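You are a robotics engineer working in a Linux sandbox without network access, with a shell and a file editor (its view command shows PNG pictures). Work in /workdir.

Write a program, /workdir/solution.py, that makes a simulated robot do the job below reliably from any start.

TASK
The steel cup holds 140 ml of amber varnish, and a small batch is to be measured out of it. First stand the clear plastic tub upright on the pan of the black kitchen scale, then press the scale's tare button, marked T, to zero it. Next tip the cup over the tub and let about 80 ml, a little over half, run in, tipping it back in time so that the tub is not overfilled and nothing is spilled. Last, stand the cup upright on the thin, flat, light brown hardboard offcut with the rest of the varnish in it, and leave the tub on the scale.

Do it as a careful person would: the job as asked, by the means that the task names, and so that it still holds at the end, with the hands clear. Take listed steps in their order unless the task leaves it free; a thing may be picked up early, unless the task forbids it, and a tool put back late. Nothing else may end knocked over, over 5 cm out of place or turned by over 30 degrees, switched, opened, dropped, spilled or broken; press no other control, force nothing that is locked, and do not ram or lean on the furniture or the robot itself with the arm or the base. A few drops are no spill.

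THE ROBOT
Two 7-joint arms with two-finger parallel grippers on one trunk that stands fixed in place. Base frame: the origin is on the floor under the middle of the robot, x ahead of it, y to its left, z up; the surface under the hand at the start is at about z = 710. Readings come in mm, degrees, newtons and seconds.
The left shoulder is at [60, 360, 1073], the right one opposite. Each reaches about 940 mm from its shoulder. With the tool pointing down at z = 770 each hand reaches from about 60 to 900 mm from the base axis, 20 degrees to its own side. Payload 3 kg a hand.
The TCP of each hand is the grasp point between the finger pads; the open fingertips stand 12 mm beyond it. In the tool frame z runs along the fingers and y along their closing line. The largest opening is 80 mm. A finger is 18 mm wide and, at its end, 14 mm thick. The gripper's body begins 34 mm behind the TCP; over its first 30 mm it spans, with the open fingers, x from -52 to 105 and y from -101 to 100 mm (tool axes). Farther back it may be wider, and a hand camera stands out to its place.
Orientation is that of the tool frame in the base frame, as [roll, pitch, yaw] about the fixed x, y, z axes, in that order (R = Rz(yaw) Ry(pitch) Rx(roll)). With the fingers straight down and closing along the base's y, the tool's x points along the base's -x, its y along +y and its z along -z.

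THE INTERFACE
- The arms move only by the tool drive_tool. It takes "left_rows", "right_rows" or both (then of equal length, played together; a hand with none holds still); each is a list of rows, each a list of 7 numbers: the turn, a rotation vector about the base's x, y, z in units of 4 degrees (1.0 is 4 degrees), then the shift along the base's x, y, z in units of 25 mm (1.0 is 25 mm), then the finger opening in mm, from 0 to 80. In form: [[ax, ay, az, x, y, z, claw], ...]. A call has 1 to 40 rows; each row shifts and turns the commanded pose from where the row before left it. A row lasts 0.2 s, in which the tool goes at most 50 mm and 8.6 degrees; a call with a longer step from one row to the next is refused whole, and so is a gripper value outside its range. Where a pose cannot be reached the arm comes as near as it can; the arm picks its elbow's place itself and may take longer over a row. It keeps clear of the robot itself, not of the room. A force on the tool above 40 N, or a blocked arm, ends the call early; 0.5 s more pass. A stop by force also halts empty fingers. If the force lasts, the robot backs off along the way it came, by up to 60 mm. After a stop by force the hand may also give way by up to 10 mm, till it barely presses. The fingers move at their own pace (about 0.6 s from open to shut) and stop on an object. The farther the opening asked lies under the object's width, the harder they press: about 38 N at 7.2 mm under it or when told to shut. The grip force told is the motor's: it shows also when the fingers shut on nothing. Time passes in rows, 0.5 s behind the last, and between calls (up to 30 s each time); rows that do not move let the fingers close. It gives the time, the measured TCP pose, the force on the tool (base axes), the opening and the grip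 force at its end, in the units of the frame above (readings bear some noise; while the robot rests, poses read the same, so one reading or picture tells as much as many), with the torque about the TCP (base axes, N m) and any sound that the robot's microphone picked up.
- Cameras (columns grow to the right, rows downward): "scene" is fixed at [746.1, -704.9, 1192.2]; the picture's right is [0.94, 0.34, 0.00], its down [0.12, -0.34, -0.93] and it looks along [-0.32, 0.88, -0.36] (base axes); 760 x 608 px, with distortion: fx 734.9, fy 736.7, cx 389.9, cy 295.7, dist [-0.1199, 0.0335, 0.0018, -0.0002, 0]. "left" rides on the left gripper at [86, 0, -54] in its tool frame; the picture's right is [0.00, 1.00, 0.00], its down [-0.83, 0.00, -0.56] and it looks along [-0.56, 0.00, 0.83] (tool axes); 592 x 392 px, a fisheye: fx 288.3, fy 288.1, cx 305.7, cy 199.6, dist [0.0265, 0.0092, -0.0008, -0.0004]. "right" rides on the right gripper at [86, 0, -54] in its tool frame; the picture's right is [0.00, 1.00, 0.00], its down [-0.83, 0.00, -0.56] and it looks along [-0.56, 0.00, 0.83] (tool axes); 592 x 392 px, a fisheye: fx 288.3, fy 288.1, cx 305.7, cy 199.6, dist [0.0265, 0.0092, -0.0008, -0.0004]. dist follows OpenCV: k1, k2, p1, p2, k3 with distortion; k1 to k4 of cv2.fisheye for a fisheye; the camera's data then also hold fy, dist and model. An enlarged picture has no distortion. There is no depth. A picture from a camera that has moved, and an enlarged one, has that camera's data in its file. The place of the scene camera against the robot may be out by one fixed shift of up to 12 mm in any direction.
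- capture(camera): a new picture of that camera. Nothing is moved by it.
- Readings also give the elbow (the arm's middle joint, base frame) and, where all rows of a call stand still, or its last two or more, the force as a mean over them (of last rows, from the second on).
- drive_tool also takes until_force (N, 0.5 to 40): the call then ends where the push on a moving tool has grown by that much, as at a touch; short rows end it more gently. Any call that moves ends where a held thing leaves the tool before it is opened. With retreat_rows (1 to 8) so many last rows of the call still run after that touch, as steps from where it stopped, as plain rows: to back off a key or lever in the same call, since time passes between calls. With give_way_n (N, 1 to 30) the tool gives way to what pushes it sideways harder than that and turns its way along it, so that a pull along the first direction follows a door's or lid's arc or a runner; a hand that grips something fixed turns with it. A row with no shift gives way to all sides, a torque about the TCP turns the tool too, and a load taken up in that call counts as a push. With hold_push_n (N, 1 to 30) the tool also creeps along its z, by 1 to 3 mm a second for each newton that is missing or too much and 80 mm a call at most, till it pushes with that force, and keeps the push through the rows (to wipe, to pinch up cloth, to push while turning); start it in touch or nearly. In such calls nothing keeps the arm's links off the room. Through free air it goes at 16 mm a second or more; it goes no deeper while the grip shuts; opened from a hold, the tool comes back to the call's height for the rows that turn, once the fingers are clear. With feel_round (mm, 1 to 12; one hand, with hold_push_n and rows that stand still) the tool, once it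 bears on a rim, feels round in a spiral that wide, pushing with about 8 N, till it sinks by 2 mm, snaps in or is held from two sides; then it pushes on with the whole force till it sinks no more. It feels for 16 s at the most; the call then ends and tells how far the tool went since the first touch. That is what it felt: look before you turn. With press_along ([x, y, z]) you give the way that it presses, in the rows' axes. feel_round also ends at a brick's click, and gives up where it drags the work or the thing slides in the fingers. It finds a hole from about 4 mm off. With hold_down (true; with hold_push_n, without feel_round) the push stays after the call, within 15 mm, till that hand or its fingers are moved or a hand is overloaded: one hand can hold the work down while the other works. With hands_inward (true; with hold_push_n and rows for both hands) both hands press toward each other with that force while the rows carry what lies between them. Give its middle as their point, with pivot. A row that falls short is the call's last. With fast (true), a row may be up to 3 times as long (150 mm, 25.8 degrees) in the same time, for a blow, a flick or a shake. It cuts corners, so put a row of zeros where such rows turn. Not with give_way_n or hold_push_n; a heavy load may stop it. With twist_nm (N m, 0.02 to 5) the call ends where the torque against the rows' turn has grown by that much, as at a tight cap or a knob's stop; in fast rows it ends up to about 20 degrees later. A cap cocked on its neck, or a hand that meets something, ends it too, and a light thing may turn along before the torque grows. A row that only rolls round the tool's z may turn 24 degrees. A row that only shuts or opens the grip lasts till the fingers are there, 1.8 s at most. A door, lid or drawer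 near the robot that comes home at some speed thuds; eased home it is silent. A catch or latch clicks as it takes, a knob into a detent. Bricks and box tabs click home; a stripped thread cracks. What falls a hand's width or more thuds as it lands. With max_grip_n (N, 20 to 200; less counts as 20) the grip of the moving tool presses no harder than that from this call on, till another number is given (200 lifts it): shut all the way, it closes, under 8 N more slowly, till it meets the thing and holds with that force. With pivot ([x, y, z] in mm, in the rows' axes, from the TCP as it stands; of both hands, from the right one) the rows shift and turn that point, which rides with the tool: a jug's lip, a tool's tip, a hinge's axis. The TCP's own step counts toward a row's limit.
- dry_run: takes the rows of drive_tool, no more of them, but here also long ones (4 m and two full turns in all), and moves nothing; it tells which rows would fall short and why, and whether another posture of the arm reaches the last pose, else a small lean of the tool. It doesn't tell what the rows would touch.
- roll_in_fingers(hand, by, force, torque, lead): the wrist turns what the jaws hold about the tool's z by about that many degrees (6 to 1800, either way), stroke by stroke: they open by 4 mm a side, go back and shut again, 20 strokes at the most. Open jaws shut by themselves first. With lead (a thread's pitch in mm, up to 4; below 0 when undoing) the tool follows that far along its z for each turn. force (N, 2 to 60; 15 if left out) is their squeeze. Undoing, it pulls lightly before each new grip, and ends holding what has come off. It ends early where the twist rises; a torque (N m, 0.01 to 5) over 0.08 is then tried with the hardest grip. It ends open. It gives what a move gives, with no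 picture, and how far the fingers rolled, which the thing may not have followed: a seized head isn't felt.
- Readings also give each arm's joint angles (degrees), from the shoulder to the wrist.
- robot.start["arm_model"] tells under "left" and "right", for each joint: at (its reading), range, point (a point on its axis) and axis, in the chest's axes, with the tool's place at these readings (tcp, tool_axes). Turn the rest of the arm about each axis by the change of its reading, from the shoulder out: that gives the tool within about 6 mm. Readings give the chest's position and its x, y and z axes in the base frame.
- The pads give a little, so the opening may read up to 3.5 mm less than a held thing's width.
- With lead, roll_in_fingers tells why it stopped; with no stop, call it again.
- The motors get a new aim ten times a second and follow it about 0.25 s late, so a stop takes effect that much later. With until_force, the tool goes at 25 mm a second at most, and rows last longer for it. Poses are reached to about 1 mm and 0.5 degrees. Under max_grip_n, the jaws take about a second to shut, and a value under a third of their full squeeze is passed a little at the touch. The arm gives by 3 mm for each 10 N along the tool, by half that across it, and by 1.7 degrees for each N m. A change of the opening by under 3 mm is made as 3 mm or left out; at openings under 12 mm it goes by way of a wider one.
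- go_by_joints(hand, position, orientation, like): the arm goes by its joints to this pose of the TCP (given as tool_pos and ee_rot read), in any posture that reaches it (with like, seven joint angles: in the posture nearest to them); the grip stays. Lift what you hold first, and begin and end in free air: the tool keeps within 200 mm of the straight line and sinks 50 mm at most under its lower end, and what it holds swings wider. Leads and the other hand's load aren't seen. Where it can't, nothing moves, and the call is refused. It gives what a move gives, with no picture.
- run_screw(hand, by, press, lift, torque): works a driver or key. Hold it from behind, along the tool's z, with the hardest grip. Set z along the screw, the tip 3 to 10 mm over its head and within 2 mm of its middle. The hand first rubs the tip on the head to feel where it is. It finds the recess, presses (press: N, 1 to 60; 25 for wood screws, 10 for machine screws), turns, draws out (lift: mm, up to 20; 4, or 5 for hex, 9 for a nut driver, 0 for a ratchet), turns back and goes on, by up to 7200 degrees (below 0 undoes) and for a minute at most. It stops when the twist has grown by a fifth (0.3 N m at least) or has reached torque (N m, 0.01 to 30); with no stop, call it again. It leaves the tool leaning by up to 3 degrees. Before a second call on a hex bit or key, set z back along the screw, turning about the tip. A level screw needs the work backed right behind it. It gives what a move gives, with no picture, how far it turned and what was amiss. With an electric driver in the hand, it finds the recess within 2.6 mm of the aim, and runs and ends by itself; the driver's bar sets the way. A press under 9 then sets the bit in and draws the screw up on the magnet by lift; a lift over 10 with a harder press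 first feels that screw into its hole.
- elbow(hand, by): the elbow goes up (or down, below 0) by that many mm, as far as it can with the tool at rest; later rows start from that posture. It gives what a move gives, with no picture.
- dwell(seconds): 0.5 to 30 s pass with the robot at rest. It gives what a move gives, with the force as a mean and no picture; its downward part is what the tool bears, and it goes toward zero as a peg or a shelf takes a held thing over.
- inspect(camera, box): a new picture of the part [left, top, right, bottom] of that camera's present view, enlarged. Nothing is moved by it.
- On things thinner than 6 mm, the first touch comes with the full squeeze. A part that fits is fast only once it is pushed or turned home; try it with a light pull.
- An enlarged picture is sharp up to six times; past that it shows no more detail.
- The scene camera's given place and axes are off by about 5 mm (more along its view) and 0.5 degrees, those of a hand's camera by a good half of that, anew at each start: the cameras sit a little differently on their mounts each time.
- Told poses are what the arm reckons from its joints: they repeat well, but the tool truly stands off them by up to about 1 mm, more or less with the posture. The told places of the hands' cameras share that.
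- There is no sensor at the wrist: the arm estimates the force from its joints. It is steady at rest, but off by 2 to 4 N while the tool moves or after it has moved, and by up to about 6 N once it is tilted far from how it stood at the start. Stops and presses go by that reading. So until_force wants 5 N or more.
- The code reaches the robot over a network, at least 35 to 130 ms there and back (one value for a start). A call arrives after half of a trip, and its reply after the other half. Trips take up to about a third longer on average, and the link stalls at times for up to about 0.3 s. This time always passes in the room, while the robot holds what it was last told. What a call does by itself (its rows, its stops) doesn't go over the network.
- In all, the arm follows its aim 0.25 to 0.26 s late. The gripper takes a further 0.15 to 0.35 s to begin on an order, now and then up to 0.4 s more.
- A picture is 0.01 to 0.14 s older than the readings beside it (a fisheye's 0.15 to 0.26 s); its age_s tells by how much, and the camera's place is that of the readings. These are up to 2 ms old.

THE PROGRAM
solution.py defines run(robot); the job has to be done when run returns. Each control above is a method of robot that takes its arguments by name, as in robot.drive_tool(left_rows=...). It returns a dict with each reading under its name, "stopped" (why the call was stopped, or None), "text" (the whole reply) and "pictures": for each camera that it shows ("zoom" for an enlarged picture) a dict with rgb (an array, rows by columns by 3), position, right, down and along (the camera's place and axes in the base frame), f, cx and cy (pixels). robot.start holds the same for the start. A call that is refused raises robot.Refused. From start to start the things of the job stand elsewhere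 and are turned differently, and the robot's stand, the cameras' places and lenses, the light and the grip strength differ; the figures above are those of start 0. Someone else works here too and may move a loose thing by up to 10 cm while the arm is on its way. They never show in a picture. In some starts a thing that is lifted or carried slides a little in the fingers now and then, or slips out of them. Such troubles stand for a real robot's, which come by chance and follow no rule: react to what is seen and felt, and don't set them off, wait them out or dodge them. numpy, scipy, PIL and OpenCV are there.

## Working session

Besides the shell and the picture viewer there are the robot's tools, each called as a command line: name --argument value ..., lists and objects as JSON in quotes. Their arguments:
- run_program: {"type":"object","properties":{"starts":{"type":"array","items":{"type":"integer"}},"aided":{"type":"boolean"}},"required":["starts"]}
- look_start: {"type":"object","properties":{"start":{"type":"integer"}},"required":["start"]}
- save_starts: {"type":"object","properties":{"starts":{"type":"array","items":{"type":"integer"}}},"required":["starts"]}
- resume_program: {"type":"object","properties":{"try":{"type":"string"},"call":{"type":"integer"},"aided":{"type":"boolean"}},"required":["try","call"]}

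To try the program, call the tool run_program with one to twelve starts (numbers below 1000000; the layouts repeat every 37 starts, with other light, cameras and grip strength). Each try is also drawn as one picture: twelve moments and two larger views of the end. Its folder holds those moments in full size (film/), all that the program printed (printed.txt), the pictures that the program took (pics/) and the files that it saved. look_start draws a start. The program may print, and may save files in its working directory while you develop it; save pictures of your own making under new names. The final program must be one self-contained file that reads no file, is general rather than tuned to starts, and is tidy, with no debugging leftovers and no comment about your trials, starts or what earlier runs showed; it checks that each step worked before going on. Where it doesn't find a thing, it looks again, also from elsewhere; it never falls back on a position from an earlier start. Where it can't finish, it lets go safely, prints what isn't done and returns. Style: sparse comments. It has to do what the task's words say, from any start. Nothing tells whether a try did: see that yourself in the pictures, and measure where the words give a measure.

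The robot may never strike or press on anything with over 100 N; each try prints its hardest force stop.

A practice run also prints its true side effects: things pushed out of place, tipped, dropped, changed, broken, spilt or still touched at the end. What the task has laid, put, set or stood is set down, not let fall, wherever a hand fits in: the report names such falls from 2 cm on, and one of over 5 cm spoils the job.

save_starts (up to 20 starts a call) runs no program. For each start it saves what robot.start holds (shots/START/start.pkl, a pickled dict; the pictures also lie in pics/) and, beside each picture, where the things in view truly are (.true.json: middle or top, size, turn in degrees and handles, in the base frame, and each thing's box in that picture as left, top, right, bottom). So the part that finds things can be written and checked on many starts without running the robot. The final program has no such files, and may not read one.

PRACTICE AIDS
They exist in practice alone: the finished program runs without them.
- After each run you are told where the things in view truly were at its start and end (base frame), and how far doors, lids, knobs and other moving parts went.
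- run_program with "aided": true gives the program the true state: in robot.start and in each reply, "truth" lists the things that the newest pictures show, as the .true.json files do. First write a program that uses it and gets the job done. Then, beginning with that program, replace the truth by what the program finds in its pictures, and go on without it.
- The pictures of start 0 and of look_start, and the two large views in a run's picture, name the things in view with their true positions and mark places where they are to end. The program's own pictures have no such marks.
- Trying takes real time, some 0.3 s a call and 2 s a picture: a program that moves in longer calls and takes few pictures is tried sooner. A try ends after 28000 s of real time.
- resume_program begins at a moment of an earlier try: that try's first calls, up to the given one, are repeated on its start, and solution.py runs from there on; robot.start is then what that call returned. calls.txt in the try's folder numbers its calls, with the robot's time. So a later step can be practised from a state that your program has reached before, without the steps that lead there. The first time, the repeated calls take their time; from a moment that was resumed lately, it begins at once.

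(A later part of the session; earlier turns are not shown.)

View /tmp/m0.jpg

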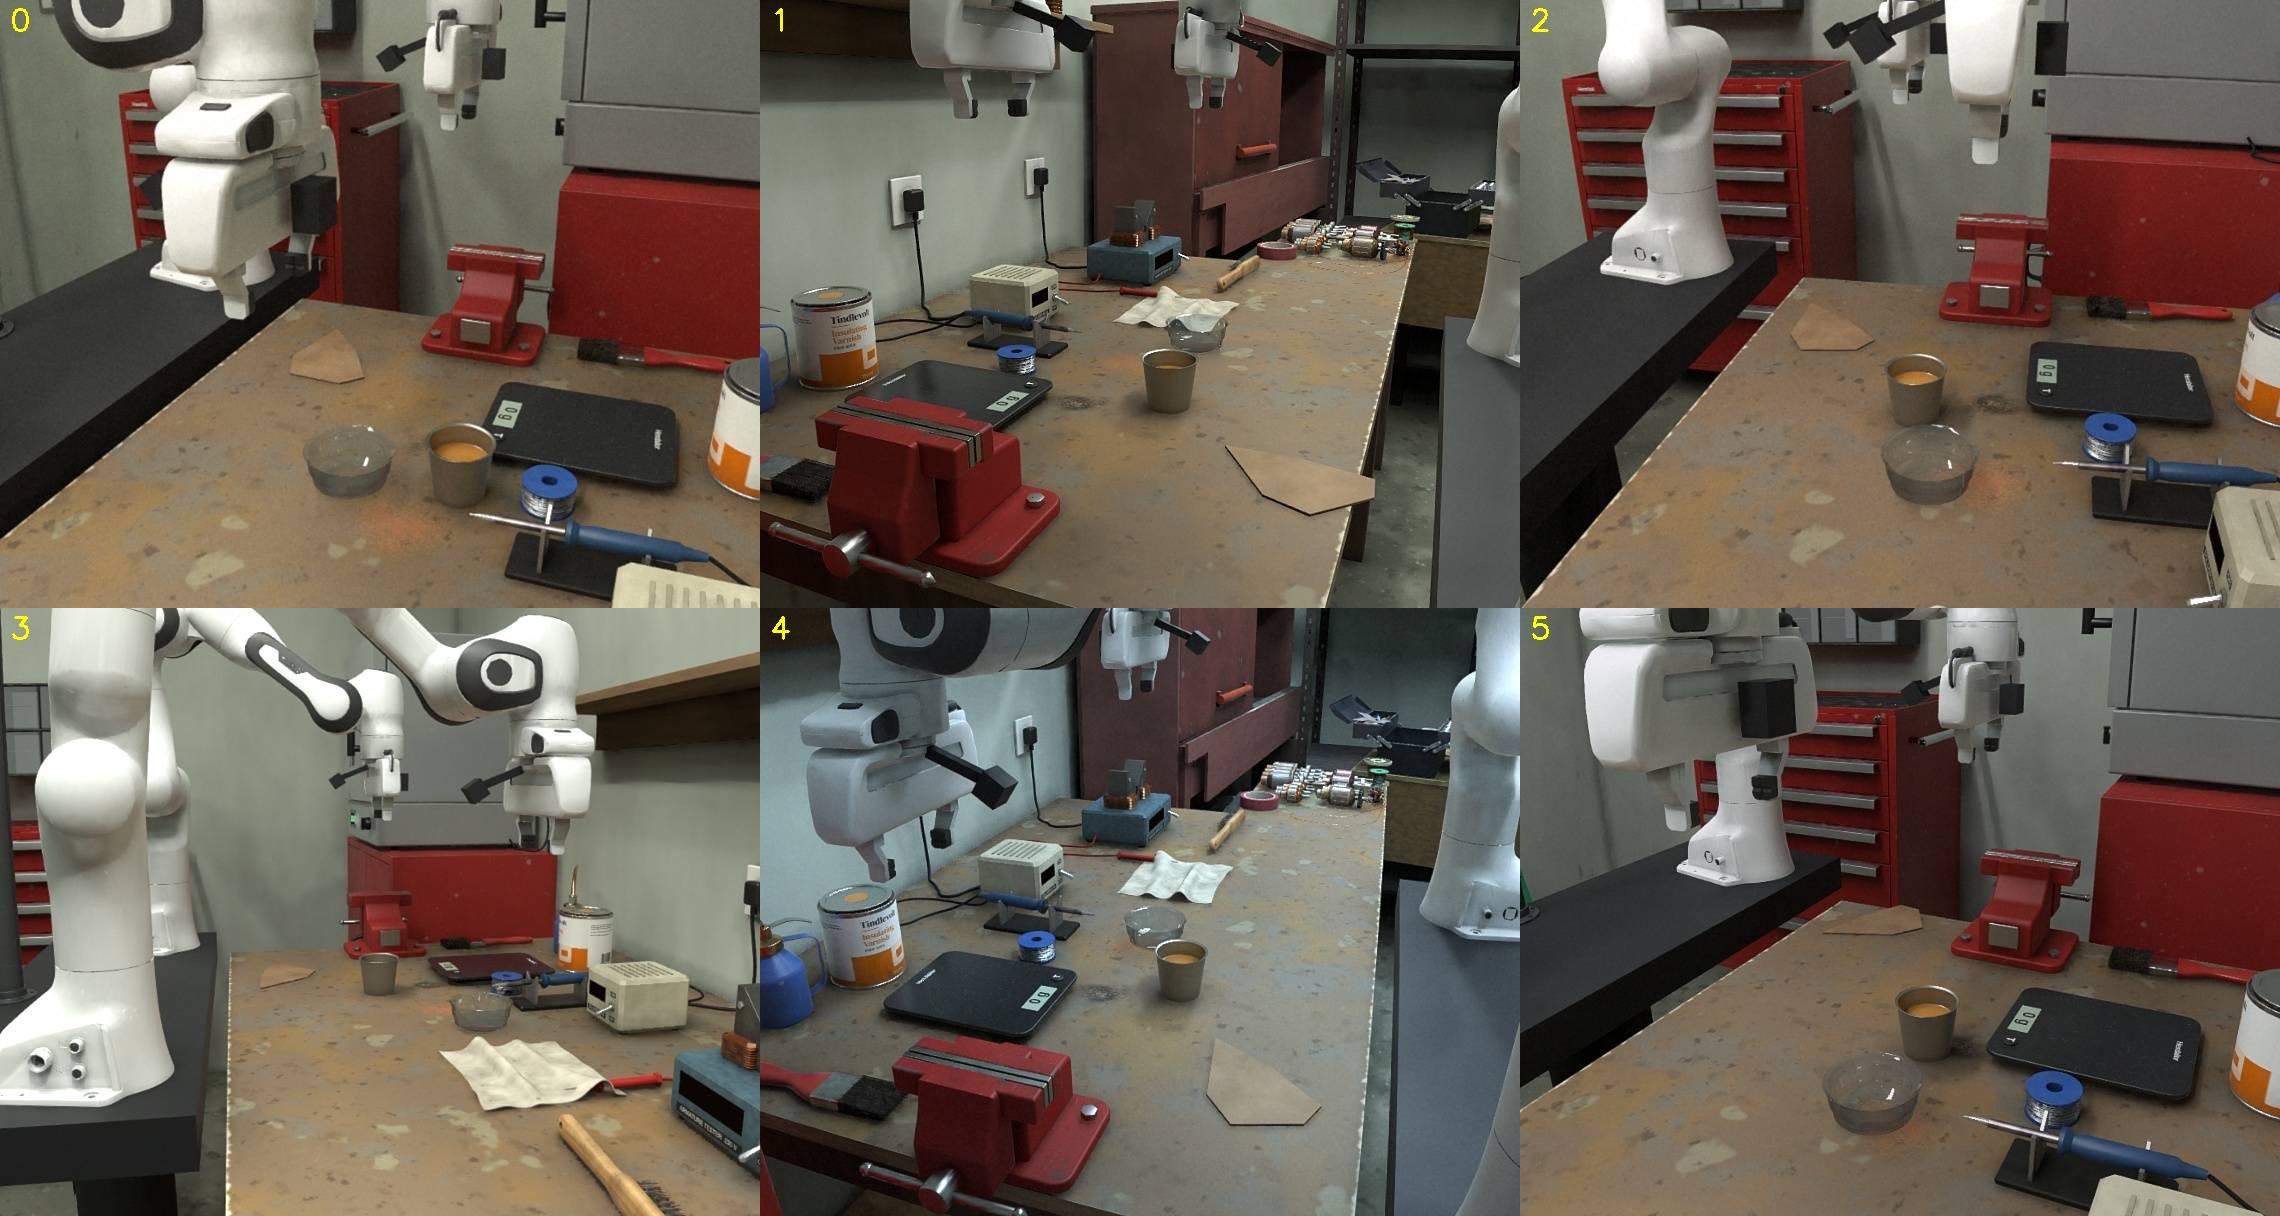

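View /tmp/m6.jpg

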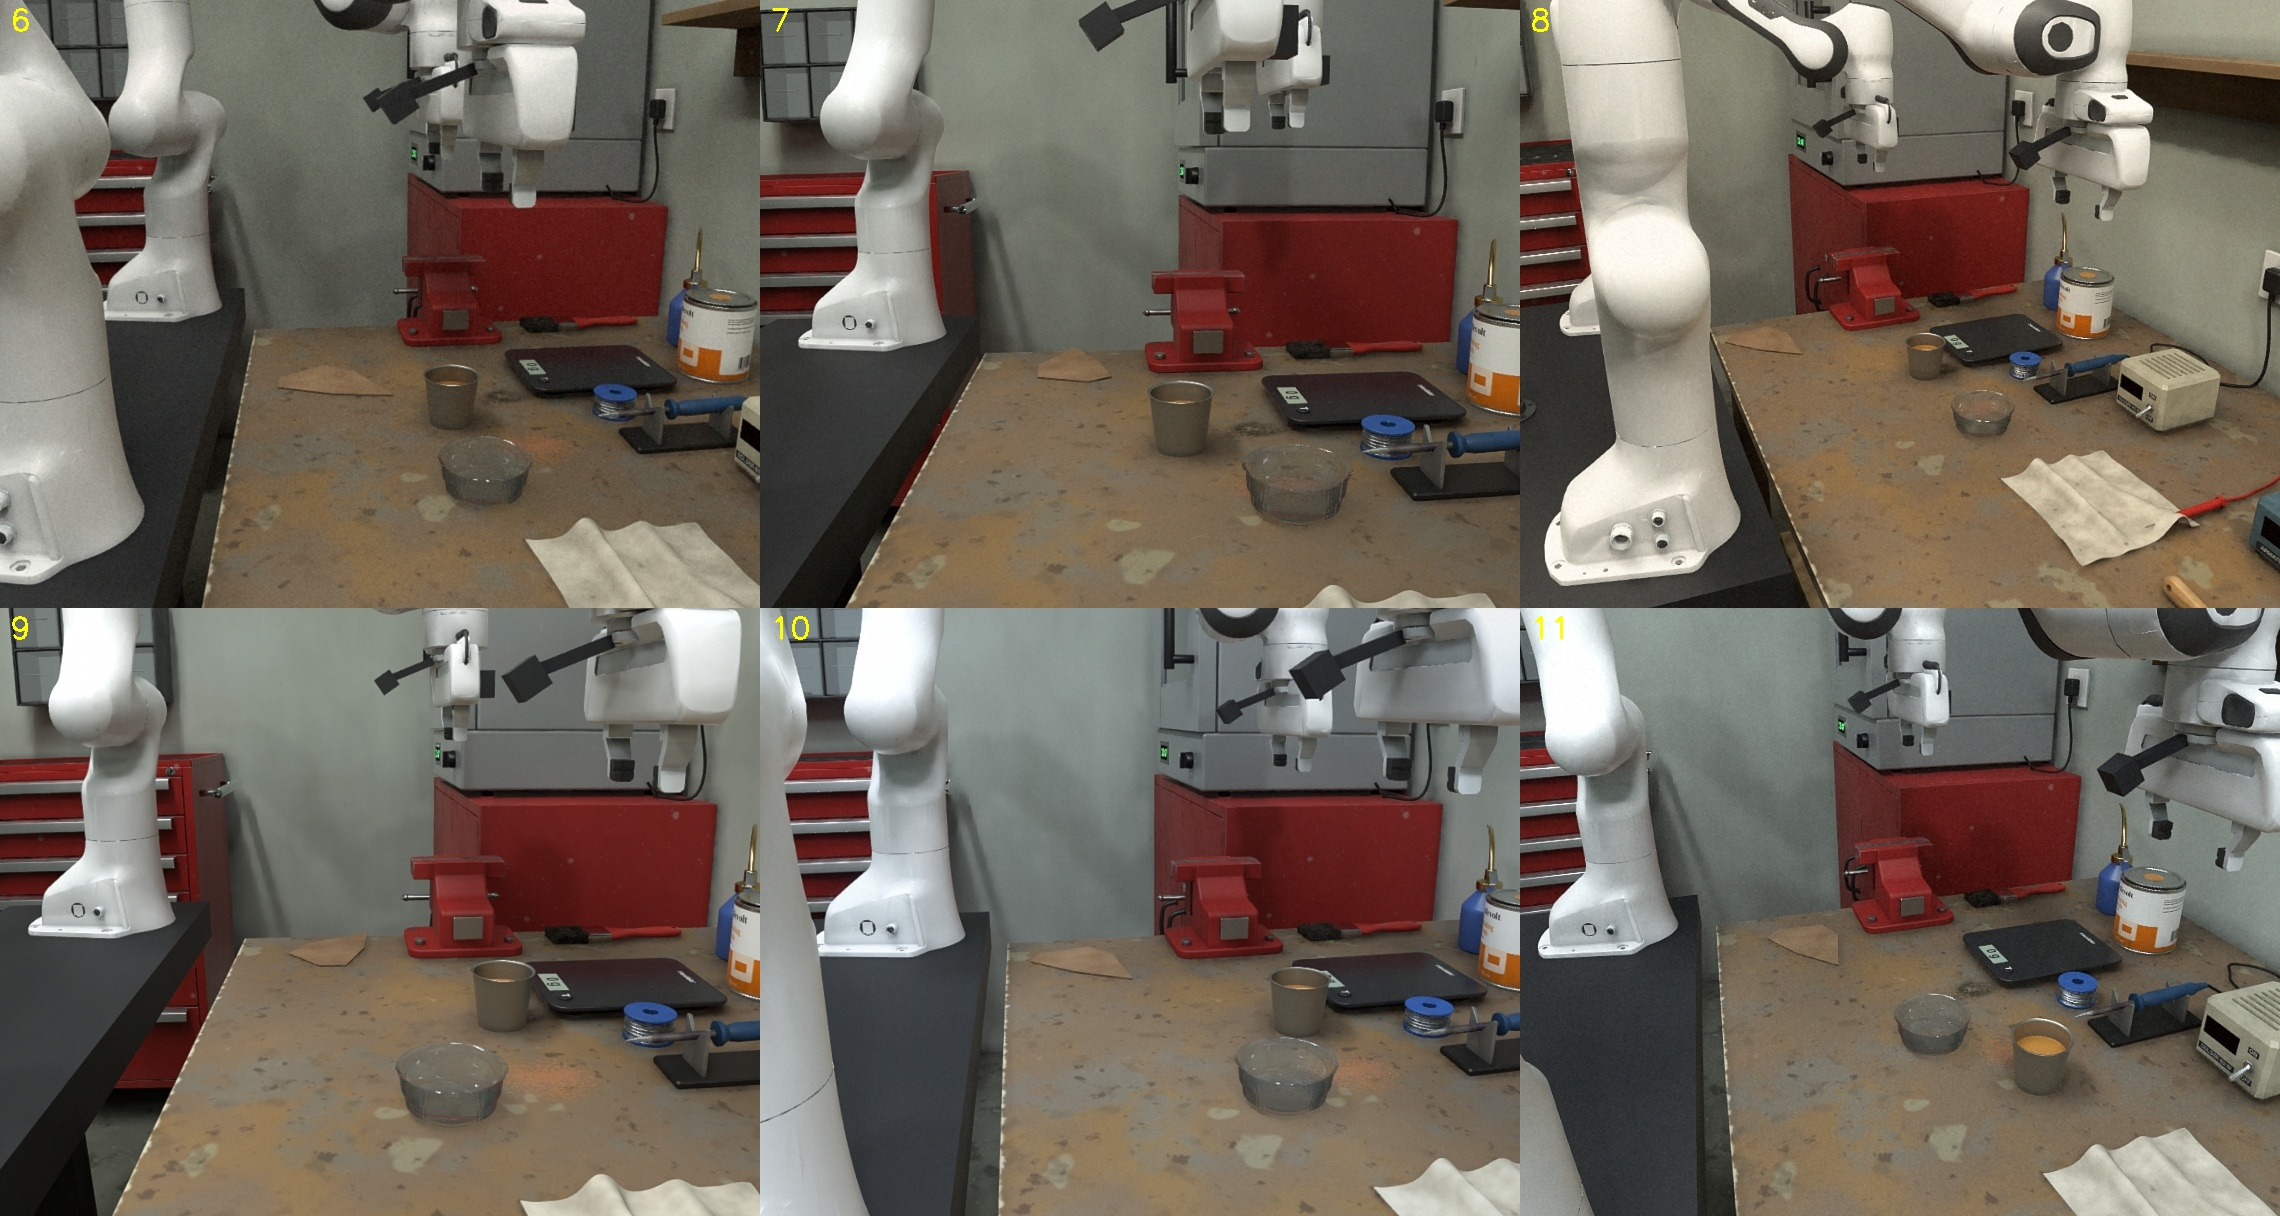

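```bash
cd /workdir; cat > mont.py <<'E'
import pickle,numpy as np,cv2,sys
def load(s): return pickle.load(open(f'shots/{s}/start.pkl','rb'))
ims=[]
for s in [0,1,3,5,8,12]:
    st=load(s)
    im=np.hstack([st['pictures'][c]['rgb'] for c in ['right','left']]).copy()
    cv2.putText(im,str(s),(10,30),0,1,(255,255,0),2)
    ims.append(im)
m=np.hstack([np.vstack(ims[:3]),np.vstack(ims[3:])])
cv2.imwrite(f'/tmp/h.jpg',m[:,:,::-1])
E
python3 mont.py; python3 - <<'E'
import json,pickle,numpy as np
from collections import defaultdict
D=defaultdict(list)
for s in range(37):
    T={}
    for c in ['scene','left','right']:
        for t in json.load(open(f'/workdir/shots/{s}/pics/000_{c}.true.json'))['things']:
            T.setdefault(t['name'],t)
    ref=np.array(T['kitchen scale tare button']['centre'])-[614,15,729]
    for n,t in T.items():
        c=t.get('centre',t.get('top'))
        D[n].append((np.array(c)-ref,t.get('size'),t.get('foot_top_z'),np.array(c)))
    if s==0: pass
for n,v in D.items():
    a=np.array([x[0] for x in v]); b=np.array([x[3] for x in v])
    print(n,len(v),a.min(0),a.max(0),v[0][1],v[0][2],'abs',b.min(0),b.max(0))
d=[np.linalg.norm(a[0]-b[0]) for a,b in zip(D['clear plastic tub'],D['steel varnish cup'])]
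print(np.round(sorted(d)))
d=[np.linalg.norm(a[0]-b[0]) for a,b in zip(D['hardboard offcut'],D['steel varnish cup'])]
print(np.round(sorted(d)))
E
```

```text
clear plastic tub 37 [ 444. -268.  732.] [614. -84. 732.] [98.0, 96.0, 44.0] [710.0, 754.0] abs [ 444. -296.  732.] [614. -43. 732.]
kitchen scale pan 37 [718.  70. 728.] [718.  70. 728.] [146.0, 140.0] None abs [718.  20. 728.] [768. 120. 728.]
kitchen scale tare button 37 [614.  15. 729.] [614.  15. 729.] None None abs [614. -35. 729.] [664.  65. 729.]
steel varnish cup 37 [ 442. -208.  742.] [593.  27. 742.] [72.0, 70.0, 63.0] [710.0, 773.0] abs [ 442. -158.  742.] [593.  77. 742.]
hardboard offcut 37 [239. -70. 712.] [381. 294. 712.] [108.0, 173.0, 3.0] [710.0, 713.0] abs [239. -79. 712.] [383. 319. 712.]
vice jaw 37 [532. 350. 780.] [532. 350. 780.] None None abs [532. 300. 780.] [582. 400. 780.]
cotton rag 36 [ 573. -433.  715.] [ 573. -433.  715.] None None abs [ 573. -483.  715.] [ 623. -383.  715.]
vice screw bar 37 [532. 425. 756.] [532. 425. 756.] None None abs [532. 375. 756.] [582. 475. 756.]
reel of solder 34 [685. -65. 725.] [685. -65. 725.] [58.0, 55.0, 30.0] [710.0, 740.0] abs [ 685. -115.  725.] [735. -15. 725.]
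soldering station switch 37 [ 743. -312.  744.] [ 743. -312.  744.] None None abs [ 743. -362.  744.] [ 793. -262.  744.]
soldering iron 34 [ 727. -155.  752.] [ 727. -155.  752.] [206.0, 24.0, 24.0] [737.0, 767.0] abs [ 727. -205.  752.] [ 777. -105.  752.]
soldering iron rest 30 [ 740. -155.  737.] [ 740. -155.  737.] [150.0, 60.0, 55.0] [710.0, 765.0] abs [ 740. -205.  737.] [ 790. -105.  737.]
kitchen scale 35 [700.  70. 719.] [700.  70. 719.] [170.0, 220.0, 18.0] [710.0, 728.0] abs [700.  20. 719.] [750. 120. 719.]
soldering station 24 [ 820. -280.  752.] [ 820. -280.  752.] [120.0, 110.0, 85.0] [710.0, 795.0] abs [ 820. -330.  752.] [ 870. -230.  752.]
red test prod 17 [ 655. -510.  718.] [ 655. -510.  718.] [130.0, 20.0, 17.0] [710.0, 727.0] abs [ 655. -560.  718.] [ 705. -460.  718.]
paint brush 29 [780. 310. 718.] [780. 310. 718.] [220.0, 51.0, 17.0] [710.0, 727.0] abs [780. 260. 718.] [830. 360. 718.]
lid 18 [900.  60. 829.] [900.  60. 829.] [105.0, 105.0, 4.0] [828.0, 831.0] abs [900.  10. 829.] [950. 110. 829.]
oil can 7 [950. 220. 803.] [950. 220. 803.] [186.0, 78.0, 186.0] [710.0, 896.0] abs [950. 170. 803.] [1000.  270.  803.]
tin of insulating varnish 5 [900.  60. 768.] [900.  60. 768.] [106.0, 106.0, 117.0] [710.0, 827.0] abs [900.  60. 768.] [900.  60. 768.]
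soldering station plug 1 [1038. -280.  910.] [1038. -280.  910.] [36.0, 40.0, 43.0] [890.0, 930.0] abs [1038. -230.  910.] [1038. -230.  910.]
growler 1 [ 760. -680.  789.] [ 760. -680.  789.] [150.0, 190.0, 158.0] [710.0, 868.0] abs [ 810. -630.  789.] [ 810. -630.  789.]
[110. 117. 118. 121. 132. 133. 138. 140. 145. 145. 149. 149. 153. 154.
 155. 161. 163. 165. 171. 174. 183. 187. 190. 192. 196. 198. 205. 207.
 208. 225. 228. 232. 244. 245. 255. 266. 287.]
[172. 172. 186. 189. 208. 210. 215. 218. 221. 222. 223. 226. 226. 232.
 237. 250. 250. 256. 257. 260. 268. 268. 286. 292. 300. 304. 313. 334.
 341. 354. 362. 367. 367. 371. 381. 398. 481.]
```

View /tmp/h.jpg

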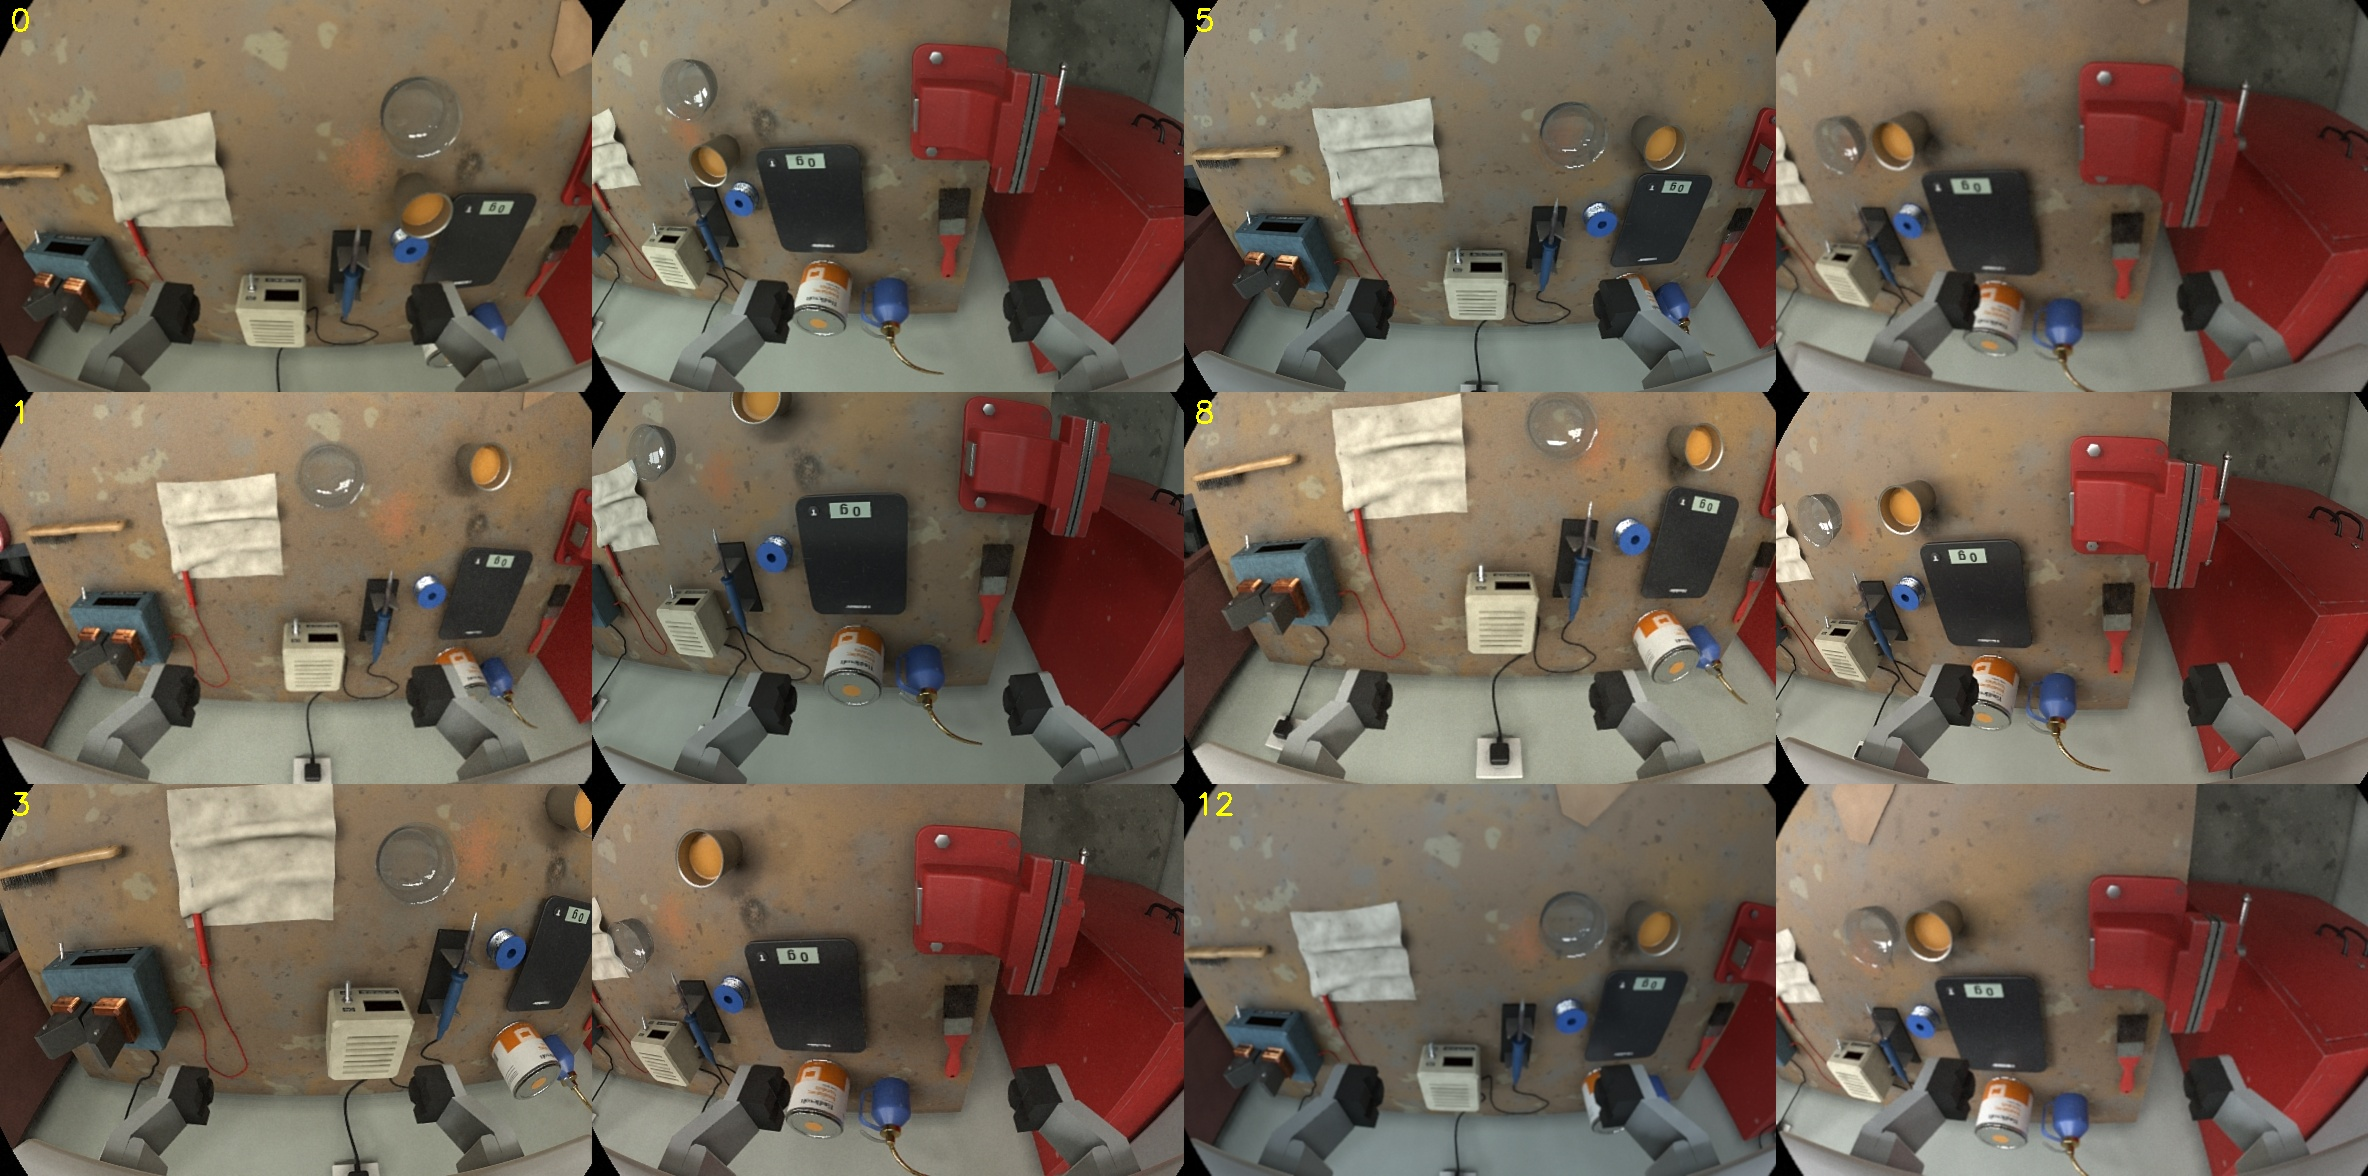

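```bash
mkdir -p /workdir/dev; cd /workdir; cat > dev/base.py <<'E'
import numpy as np, cv2, pickle, time
from scipy.spatial.transform import Rotation as Rot

def rot(axis, deg):
    return Rot.from_euler(axis, deg, degrees=True).as_matrix()

def tool_axes(heading, lean=0.0, bank=0.0):
    """Fingers down, camera on the side of `heading`; `lean` swings the fingertips toward the camera's side."""
    return rot('z', heading) @ rot('y', -lean) @ rot('x', 180 + bank)

class Arm:
    def __init__(s, robot, hand):
        s.r, s.h = robot, hand
        s.last = robot.start
        s.claw = 80.0
    @property
    def pos(s): return np.array(s.last[s.h + '_tool_pos'], float)
    @property
    def R(s): return Rot.from_euler('xyz', s.last[s.h + '_ee_rot'], degrees=True).as_matrix()
    def rows(s, pos, R, speed=200, turn=40, claw=None):
        d = np.array(pos, float) - s.pos
        w = Rot.from_matrix(R @ s.R.T).as_rotvec(degrees=True)
        n = int(max(1, np.ceil(max(np.linalg.norm(d) / speed, np.linalg.norm(w) / turn) / 0.2)))
        if claw is not None: s.claw = claw
        return [[*map(float, w / n / 4), *map(float, d / n / 25), float(s.claw)]] * n
    def go(s, pos, R=None, speed=200, turn=40, claw=None, **kw):
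        rows = s.rows(pos, s.R if R is None else R, speed, turn, claw)
        for i in range(0, len(rows), 40):
            s.last = s.r.drive_tool(**{s.h + '_rows': rows[i:i + 40]}, **kw)
            if s.last['stopped']: print('STOP', s.last['stopped']); break
        return s.last
E
cat > dev/e1.py <<'E'
def run(robot):
    T={t['name']:t for t in robot.start['truth']} if isinstance(robot.start['truth'],list) else None
    print(type(robot.start['truth'])); print(robot.start['truth'])
    L,R=Arm(robot,'left'),Arm(robot,'right')
    out={}
    r=R.go([470,-110,900],tool_axes(180,30))
    print(r['text']); print(r.keys(), r['pictures'].keys())
    out['a']=robot.capture(camera='right')
    print(out['a']['text'], out['a'].keys())
    out['b']=robot.inspect(camera='right',box=[200,100,400,300])
    print(out['b']['text']); print({k:(v if k!='rgb' else v.shape) for k,v in out['b']['pictures']['zoom'].items()})
    out['c']=robot.inspect(camera='scene',box=[290,400,510,520])
    print({k:(v if k!='rgb' else v.shape) for k,v in out['c']['pictures']['zoom'].items()})
    R.go([600,-76,880],tool_axes(180,30))
    out['d']=robot.inspect(camera='right',box=[200,100,400,300])
    out['e']=robot.inspect(camera='scene',box=[300,100,700,500])
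    R.go([450,-300,1000],tool_axes(180,0))
    L.go([660,60,860],tool_axes(180,20))
    out['f']=robot.capture(camera='left')
    out['g']=robot.inspect(camera='left',box=[150,50,450,250])
    L.go([400,150,950],tool_axes(180,30))
    out['h']=robot.capture(camera='left')
    print(robot.dry_run(left_rows=[[0,0,0,30,0,0,80]])['text'])
    pickle.dump(out,open('out.pkl','wb'))
E
cat dev/base.py dev/e1.py > solution.py
```

```text
(no output)
```

run_program --starts '[0]' --aided true

```text
start 0: the program ran to its end; ended at 12 s after 14 calls; force stops 0; side effects: none; picture: runs/003_start0/film.png
truly, at the start (base frame, mm): clear plastic tub middle [478.0, -98.0, 732.0], turned 102.0 degrees; kitchen scale pan top [718.0, 70.0, 728.0], turned -90.0 degrees; kitchen scale tare button middle [614.0, 15.0, 729.0], slid to -0.0 (shut 0.0, open 2.0); steel varnish cup middle [593.0, -76.0, 742.0], turned 2.0 degrees; hardboard offcut middle [322.0, 162.0, 712.0], turned -140.0 degrees; vice jaw middle [532.0, 350.0, 780.0], slid to 0.0 (shut 0.0, open 80.0); cotton rag middle [573.0, -433.0, 715.0], its own corners [[658.0, -333.0, 711.0], [481.0, -339.0, 714.0], [482.0, -531.0, 713.0], [665.0, -529.0, 712.0]], 87% lying open; vice screw bar middle [532.0, 425.0, 756.0], turned to 0.0 degrees (shut 0.0, open 200.0); reel of solder middle [685.0, -65.0, 725.0], turned -180.0 degrees; soldering station switch middle [743.0, -312.0, 744.0], turned to -22.0 degrees (shut -22.0, open 22.0); soldering iron middle [727.0, -155.0, 752.0], turned 180.0 degrees; soldering iron rest middle [740.0, -155.0, 737.0], turned 180.0 degrees; kitchen scale middle [700.0, 70.0, 719.0], turned -90.0 degrees; soldering station middle [820.0, -280.0, 752.0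], turned 180.0 degrees; red test prod middle [655.0, -510.0, 718.0], turned 180.0 degrees; paint brush middle [780.0, 310.0, 718.0], turned -177.0 degrees
truly, at the end (base frame, mm): clear plastic tub middle [478.0, -98.0, 732.0], turned 102.0 degrees; kitchen scale pan top [718.0, 70.0, 728.0], turned -90.0 degrees; kitchen scale tare button middle [614.0, 15.0, 729.0], slid to -0.0 (shut 0.0, open 2.0); steel varnish cup middle [593.0, -76.0, 742.0], turned 2.0 degrees; hardboard offcut middle [322.0, 162.0, 712.0], turned -140.0 degrees; vice jaw middle [532.0, 350.0, 780.0], slid to 0.0 (shut 0.0, open 80.0); cotton rag middle [573.0, -433.0, 715.0], its own corners [[658.0, -333.0, 711.0], [481.0, -339.0, 714.0], [482.0, -531.0, 713.0], [665.0, -529.0, 712.0]], 87% lying open; vice screw bar middle [532.0, 425.0, 756.0], turned to 0.0 degrees (shut 0.0, open 200.0); kitchen scale middle [700.0, 70.0, 719.0], turned -90.0 degrees; soldering station switch middle [743.0, -312.0, 744.0], turned to -22.0 degrees (shut -22.0, open 22.0); red test prod middle [655.0, -510.0, 718.0], turned 180.0 degrees; reel of solder middle [685.0, -65.0, 725.0], turned -180.0 degrees; soldering iron middle [727.0, -155.0, 752.0], turned 180.0 degrees; soldering iron rest middle [740.0, -155.0, 737.0], turned 180.0 degrees; soldering station middle [820.0, -280.0, 752.0], turned 180.0 degrees
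truly, parts that move: kitchen scale tare button slides from 0 (shut) to 2 (open) mm: -0 at the start, -0 to -0 on the way, -0 at the end; vice jaw slides from 0 (shut) to 80 (open) mm: 0 at the start, 0 to 0 on the way, 0 at the end; vice screw bar turns from 0 (shut) to 200 (open) degrees: 0 at the start, 0 to 0 on the way, 0 at the end; soldering station switch turns from -22 (shut) to 22 (open) degrees: -22 at the start, -22 to -22 on the way, -22 at the end
 'yaw': -90.0, 'tilt': 0, 'foot_top_z': [710.0, 728.0]}, {'name': 'soldering station', 'centre': [820.0, -280.0, 752.0], 'size': [120.0, 110.0, 85.0], 'yaw': 180.0, 'tilt': 0, 'foot_top_z': [710.0, 795.0]}, {'name': 'red test prod', 'centre': [655.0, -510.0, 718.0], 'size': [130.0, 20.0, 17.0], 'yaw': 180.0, 'tilt': 0, 'foot_top_z': [710.0, 727.0]}, {'name': 'paint brush', 'centre': [780.0, 310.0, 718.0], 'size': [220.0, 51.0, 17.0], 'yaw': -177.0, 'tilt': 0, 'foot_top_z': [710.0, 727.0], 'handles': [[844.0, 313.0, 718.0]]}]
clock: 1.6
left_tool_pos: [505.7, 209.5, 1060.9]
left_ee_rot: [180.0, 0.0, 179.9]
left_contact_force: [0.6, 0.5, -0.9]
left_torque: [0.02, 0.02, 0.02]
left_width: 80.1
left_grasp_force: 0.0
left_joint angles: [12.8, -12.5, 5.6, 134.1, 1.5, 58.4, 17.5]
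left_elbow: [69.9, 349.9, 1399.1]
right_tool_pos: [470.2, -110.1, 899.8]
right_ee_rot: [-180.0, -30.1, -179.9]
right_contact_force: [-0.7, 0.3, -0.3]
right_torque: [-0.05, -0.19, 0.06]
right_width: 80.1
right_grasp_force: 0.1
right_joint angles: [14.0, 18.1, 13.2, 120.2, 9.9, 69.5, 21.7]
right_elbow: [225.0, -300.1, 1348.1]
right joints allow a turn about the tool's z of: [100.0, -280.0]
chest position: [0.0, -0.1, 1073.3]
chest axes: [[1.0, 0.0002, 0.0], [-0.0002, 1.0, 0.0], [0.0, 0.0, 1.0]]
dict_keys(['stopped', 'text', 'clock', 'left_tool_pos', 'left_ee_rot', 'left_contact_force', 'left_torque', 'left_width', 'left_grasp_force', 'left_joint angles', 'left_elbow', 'right_tool_pos', 'right_ee_rot', 'right_contact_force', 'right_torque', 'right_width', 'right_grasp_force', 'right_joint angles', 'right_elbow', "right joints allow a turn about the tool's z of", 'chest position', 'chest axes', 'truth', 'pictures']) dict_keys([])
taken dict_keys(['stopped', 'text', 'taken', 'truth', 'pictures'])
2.73 times; it has an f, cx and cy of its own
{'position': array([ 423.5, -109.2,  989.7]), 'right': array([-1.e-03,  1.e+00,  8.e-04]), 'down': array([0.9974, 0.001 , 0.0721]), 'along': array([ 7.210e-02,  8.000e-04, -9.974e-01]), 'f': 785.9, 'cx': 314.1, 'cy': 294.4, 'age_s': 0.2, 'rgb': (592, 592, 3)}
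{'position': array([ 746.1, -704.9, 1192.2]), 'right': array([0.94  , 0.3412, 0.    ]), 'down': array([ 0.1246, -0.3431, -0.931 ]), 'along': array([-0.3177,  0.8751, -0.365 ]), 'f': 2506.2, 'cx': 344.8, 'cy': -260.8, 'age_s': 0.108, 'rgb': (607, 760, 3)}
left hand would fall short: row 1 (row 1: the arm is stretched; short by 433.0 mm and 0.0 degrees; no clear posture reaches the last pose from here)
```

```bash
cd /workdir; ls -R runs/003_start0; cat runs/003_start0/calls.txt; head -c 1500 runs/003_start0/printed.txt; python3 - <<'E'
import pickle,cv2,numpy as np
o=pickle.load(open('runs/003_start0/out.pkl','rb'))
ims=[]
for k in 'bcdegh':
    p=list(o[k]['pictures'].values())[0]['rgb']
    c=np.zeros((610,760,3),np.uint8); c[:p.shape[0],:p.shape[1]]=p; ims.append(c)
cv2.imwrite('/tmp/a.jpg',np.vstack([np.hstack(ims[:3]),np.hstack(ims[3:])])[:,:,::-1])
E
```

```text
runs/003_start0:
calls.txt
film
film.png
out.pkl
pics
printed.txt
solution.py

runs/003_start0/film:
00_0s.png
01_0s.png
02_6s.png
03_6s.png
04_6s.png
05_6s.png
06_11s.png
07_11s.png
08_11s.png
09_11s.png
10_12s.png
11_12s.png

runs/003_start0/pics:
000_left.json
000_left.png
000_right.json
000_right.png
000_scene.json
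000_scene.png
002_right.json
002_right.png
003_zoom.json
003_zoom.png
004_zoom.json
004_zoom.png
006_zoom.json
006_zoom.png
007_zoom.json
007_zoom.png
011_left.json
011_left.png
012_zoom.json
012_zoom.png
015_left.json
015_left.png
1 1.6 s drive_tool
2 1.7 s capture
3 1.9 s inspect
4 2.0 s inspect
5 3.5 s drive_tool
6 3.6 s inspect
7 3.7 s inspect
8 6.0 s drive_tool
9 8.9 s drive_tool
10 9.1 s capture
11 9.2 s inspect
12 11.4 s drive_tool
13 11.6 s capture
14 11.7 s dry_run
<class 'list'>
[{'name': 'clear plastic tub', 'centre': [478.0, -98.0, 732.0], 'size': [98.0, 96.0, 44.0], 'yaw': 102.0, 'tilt': 0, 'foot_top_z': [710.0, 754.0]}, {'name': 'kitchen scale pan', 'top': [718.0, 70.0, 728.0], 'size': [146.0, 140.0], 'yaw': -90.0}, {'name': 'kitchen scale tare button', 'centre': [614.0, 15.0, 729.0], 'handles': [[614.0, 15.0, 731.0]], 'moves': 'slides', 'axis': [0.0, 0.0, -1.0], 'now': -0.0, 'shut_open': [0.0, 2.0]}, {'name': 'steel varnish cup', 'centre': [593.0, -76.0, 742.0], 'size': [72.0, 70.0, 63.0], 'yaw': 2.0, 'tilt': 0, 'foot_top_z': [710.0, 773.0]}, {'name': 'hardboard offcut', 'centre': [322.0, 162.0, 712.0], 'size': [108.0, 173.0, 3.0], 'yaw': -140.0, 'tilt': 0, 'foot_top_z': [710.0, 713.0]}, {'name': 'vice jaw', 'centre': [532.0, 350.0, 780.0], 'moves': 'slides', 'axis': [0.0, 1.0, 0.0], 'now': 0.0, 'shut_open': [0.0, 80.0]}, {'name': 'cotton rag', 'centre': [573.0, -433.0, 715.0], 'corners': [[482.0, -531.0, 713.0], [665.0, -529.0, 712.0], [658.0, -333.0, 711.0], [481.0, -339.0, 714.0]], 'top_z': 733.0, 'own_corners': [[658.0, -333.0, 711.0], [481.0, -339.0, 714.0], [482.0, -531.0, 713.0], [665.0, -529.0, 712.0]], 'lies_open': 0.87}, {'name': 'vice screw bar', 'centre': [532.0, 425.0, 756.0], 'handles': [[532.0, 427.0, 756.0]], 'moves': 'turns', 'axis': [0.0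, -1.0, 0.0], 'pivot': [532.0, 409.0, 756.0], 'now': 0.0, 'shut_open': [0.0, 200.0]}, {'name': 'reel of solder', 'centre': [685.0, -65.0, 725.0], 'size': [58.0, 55.0, 30.0], 'yaw'
```

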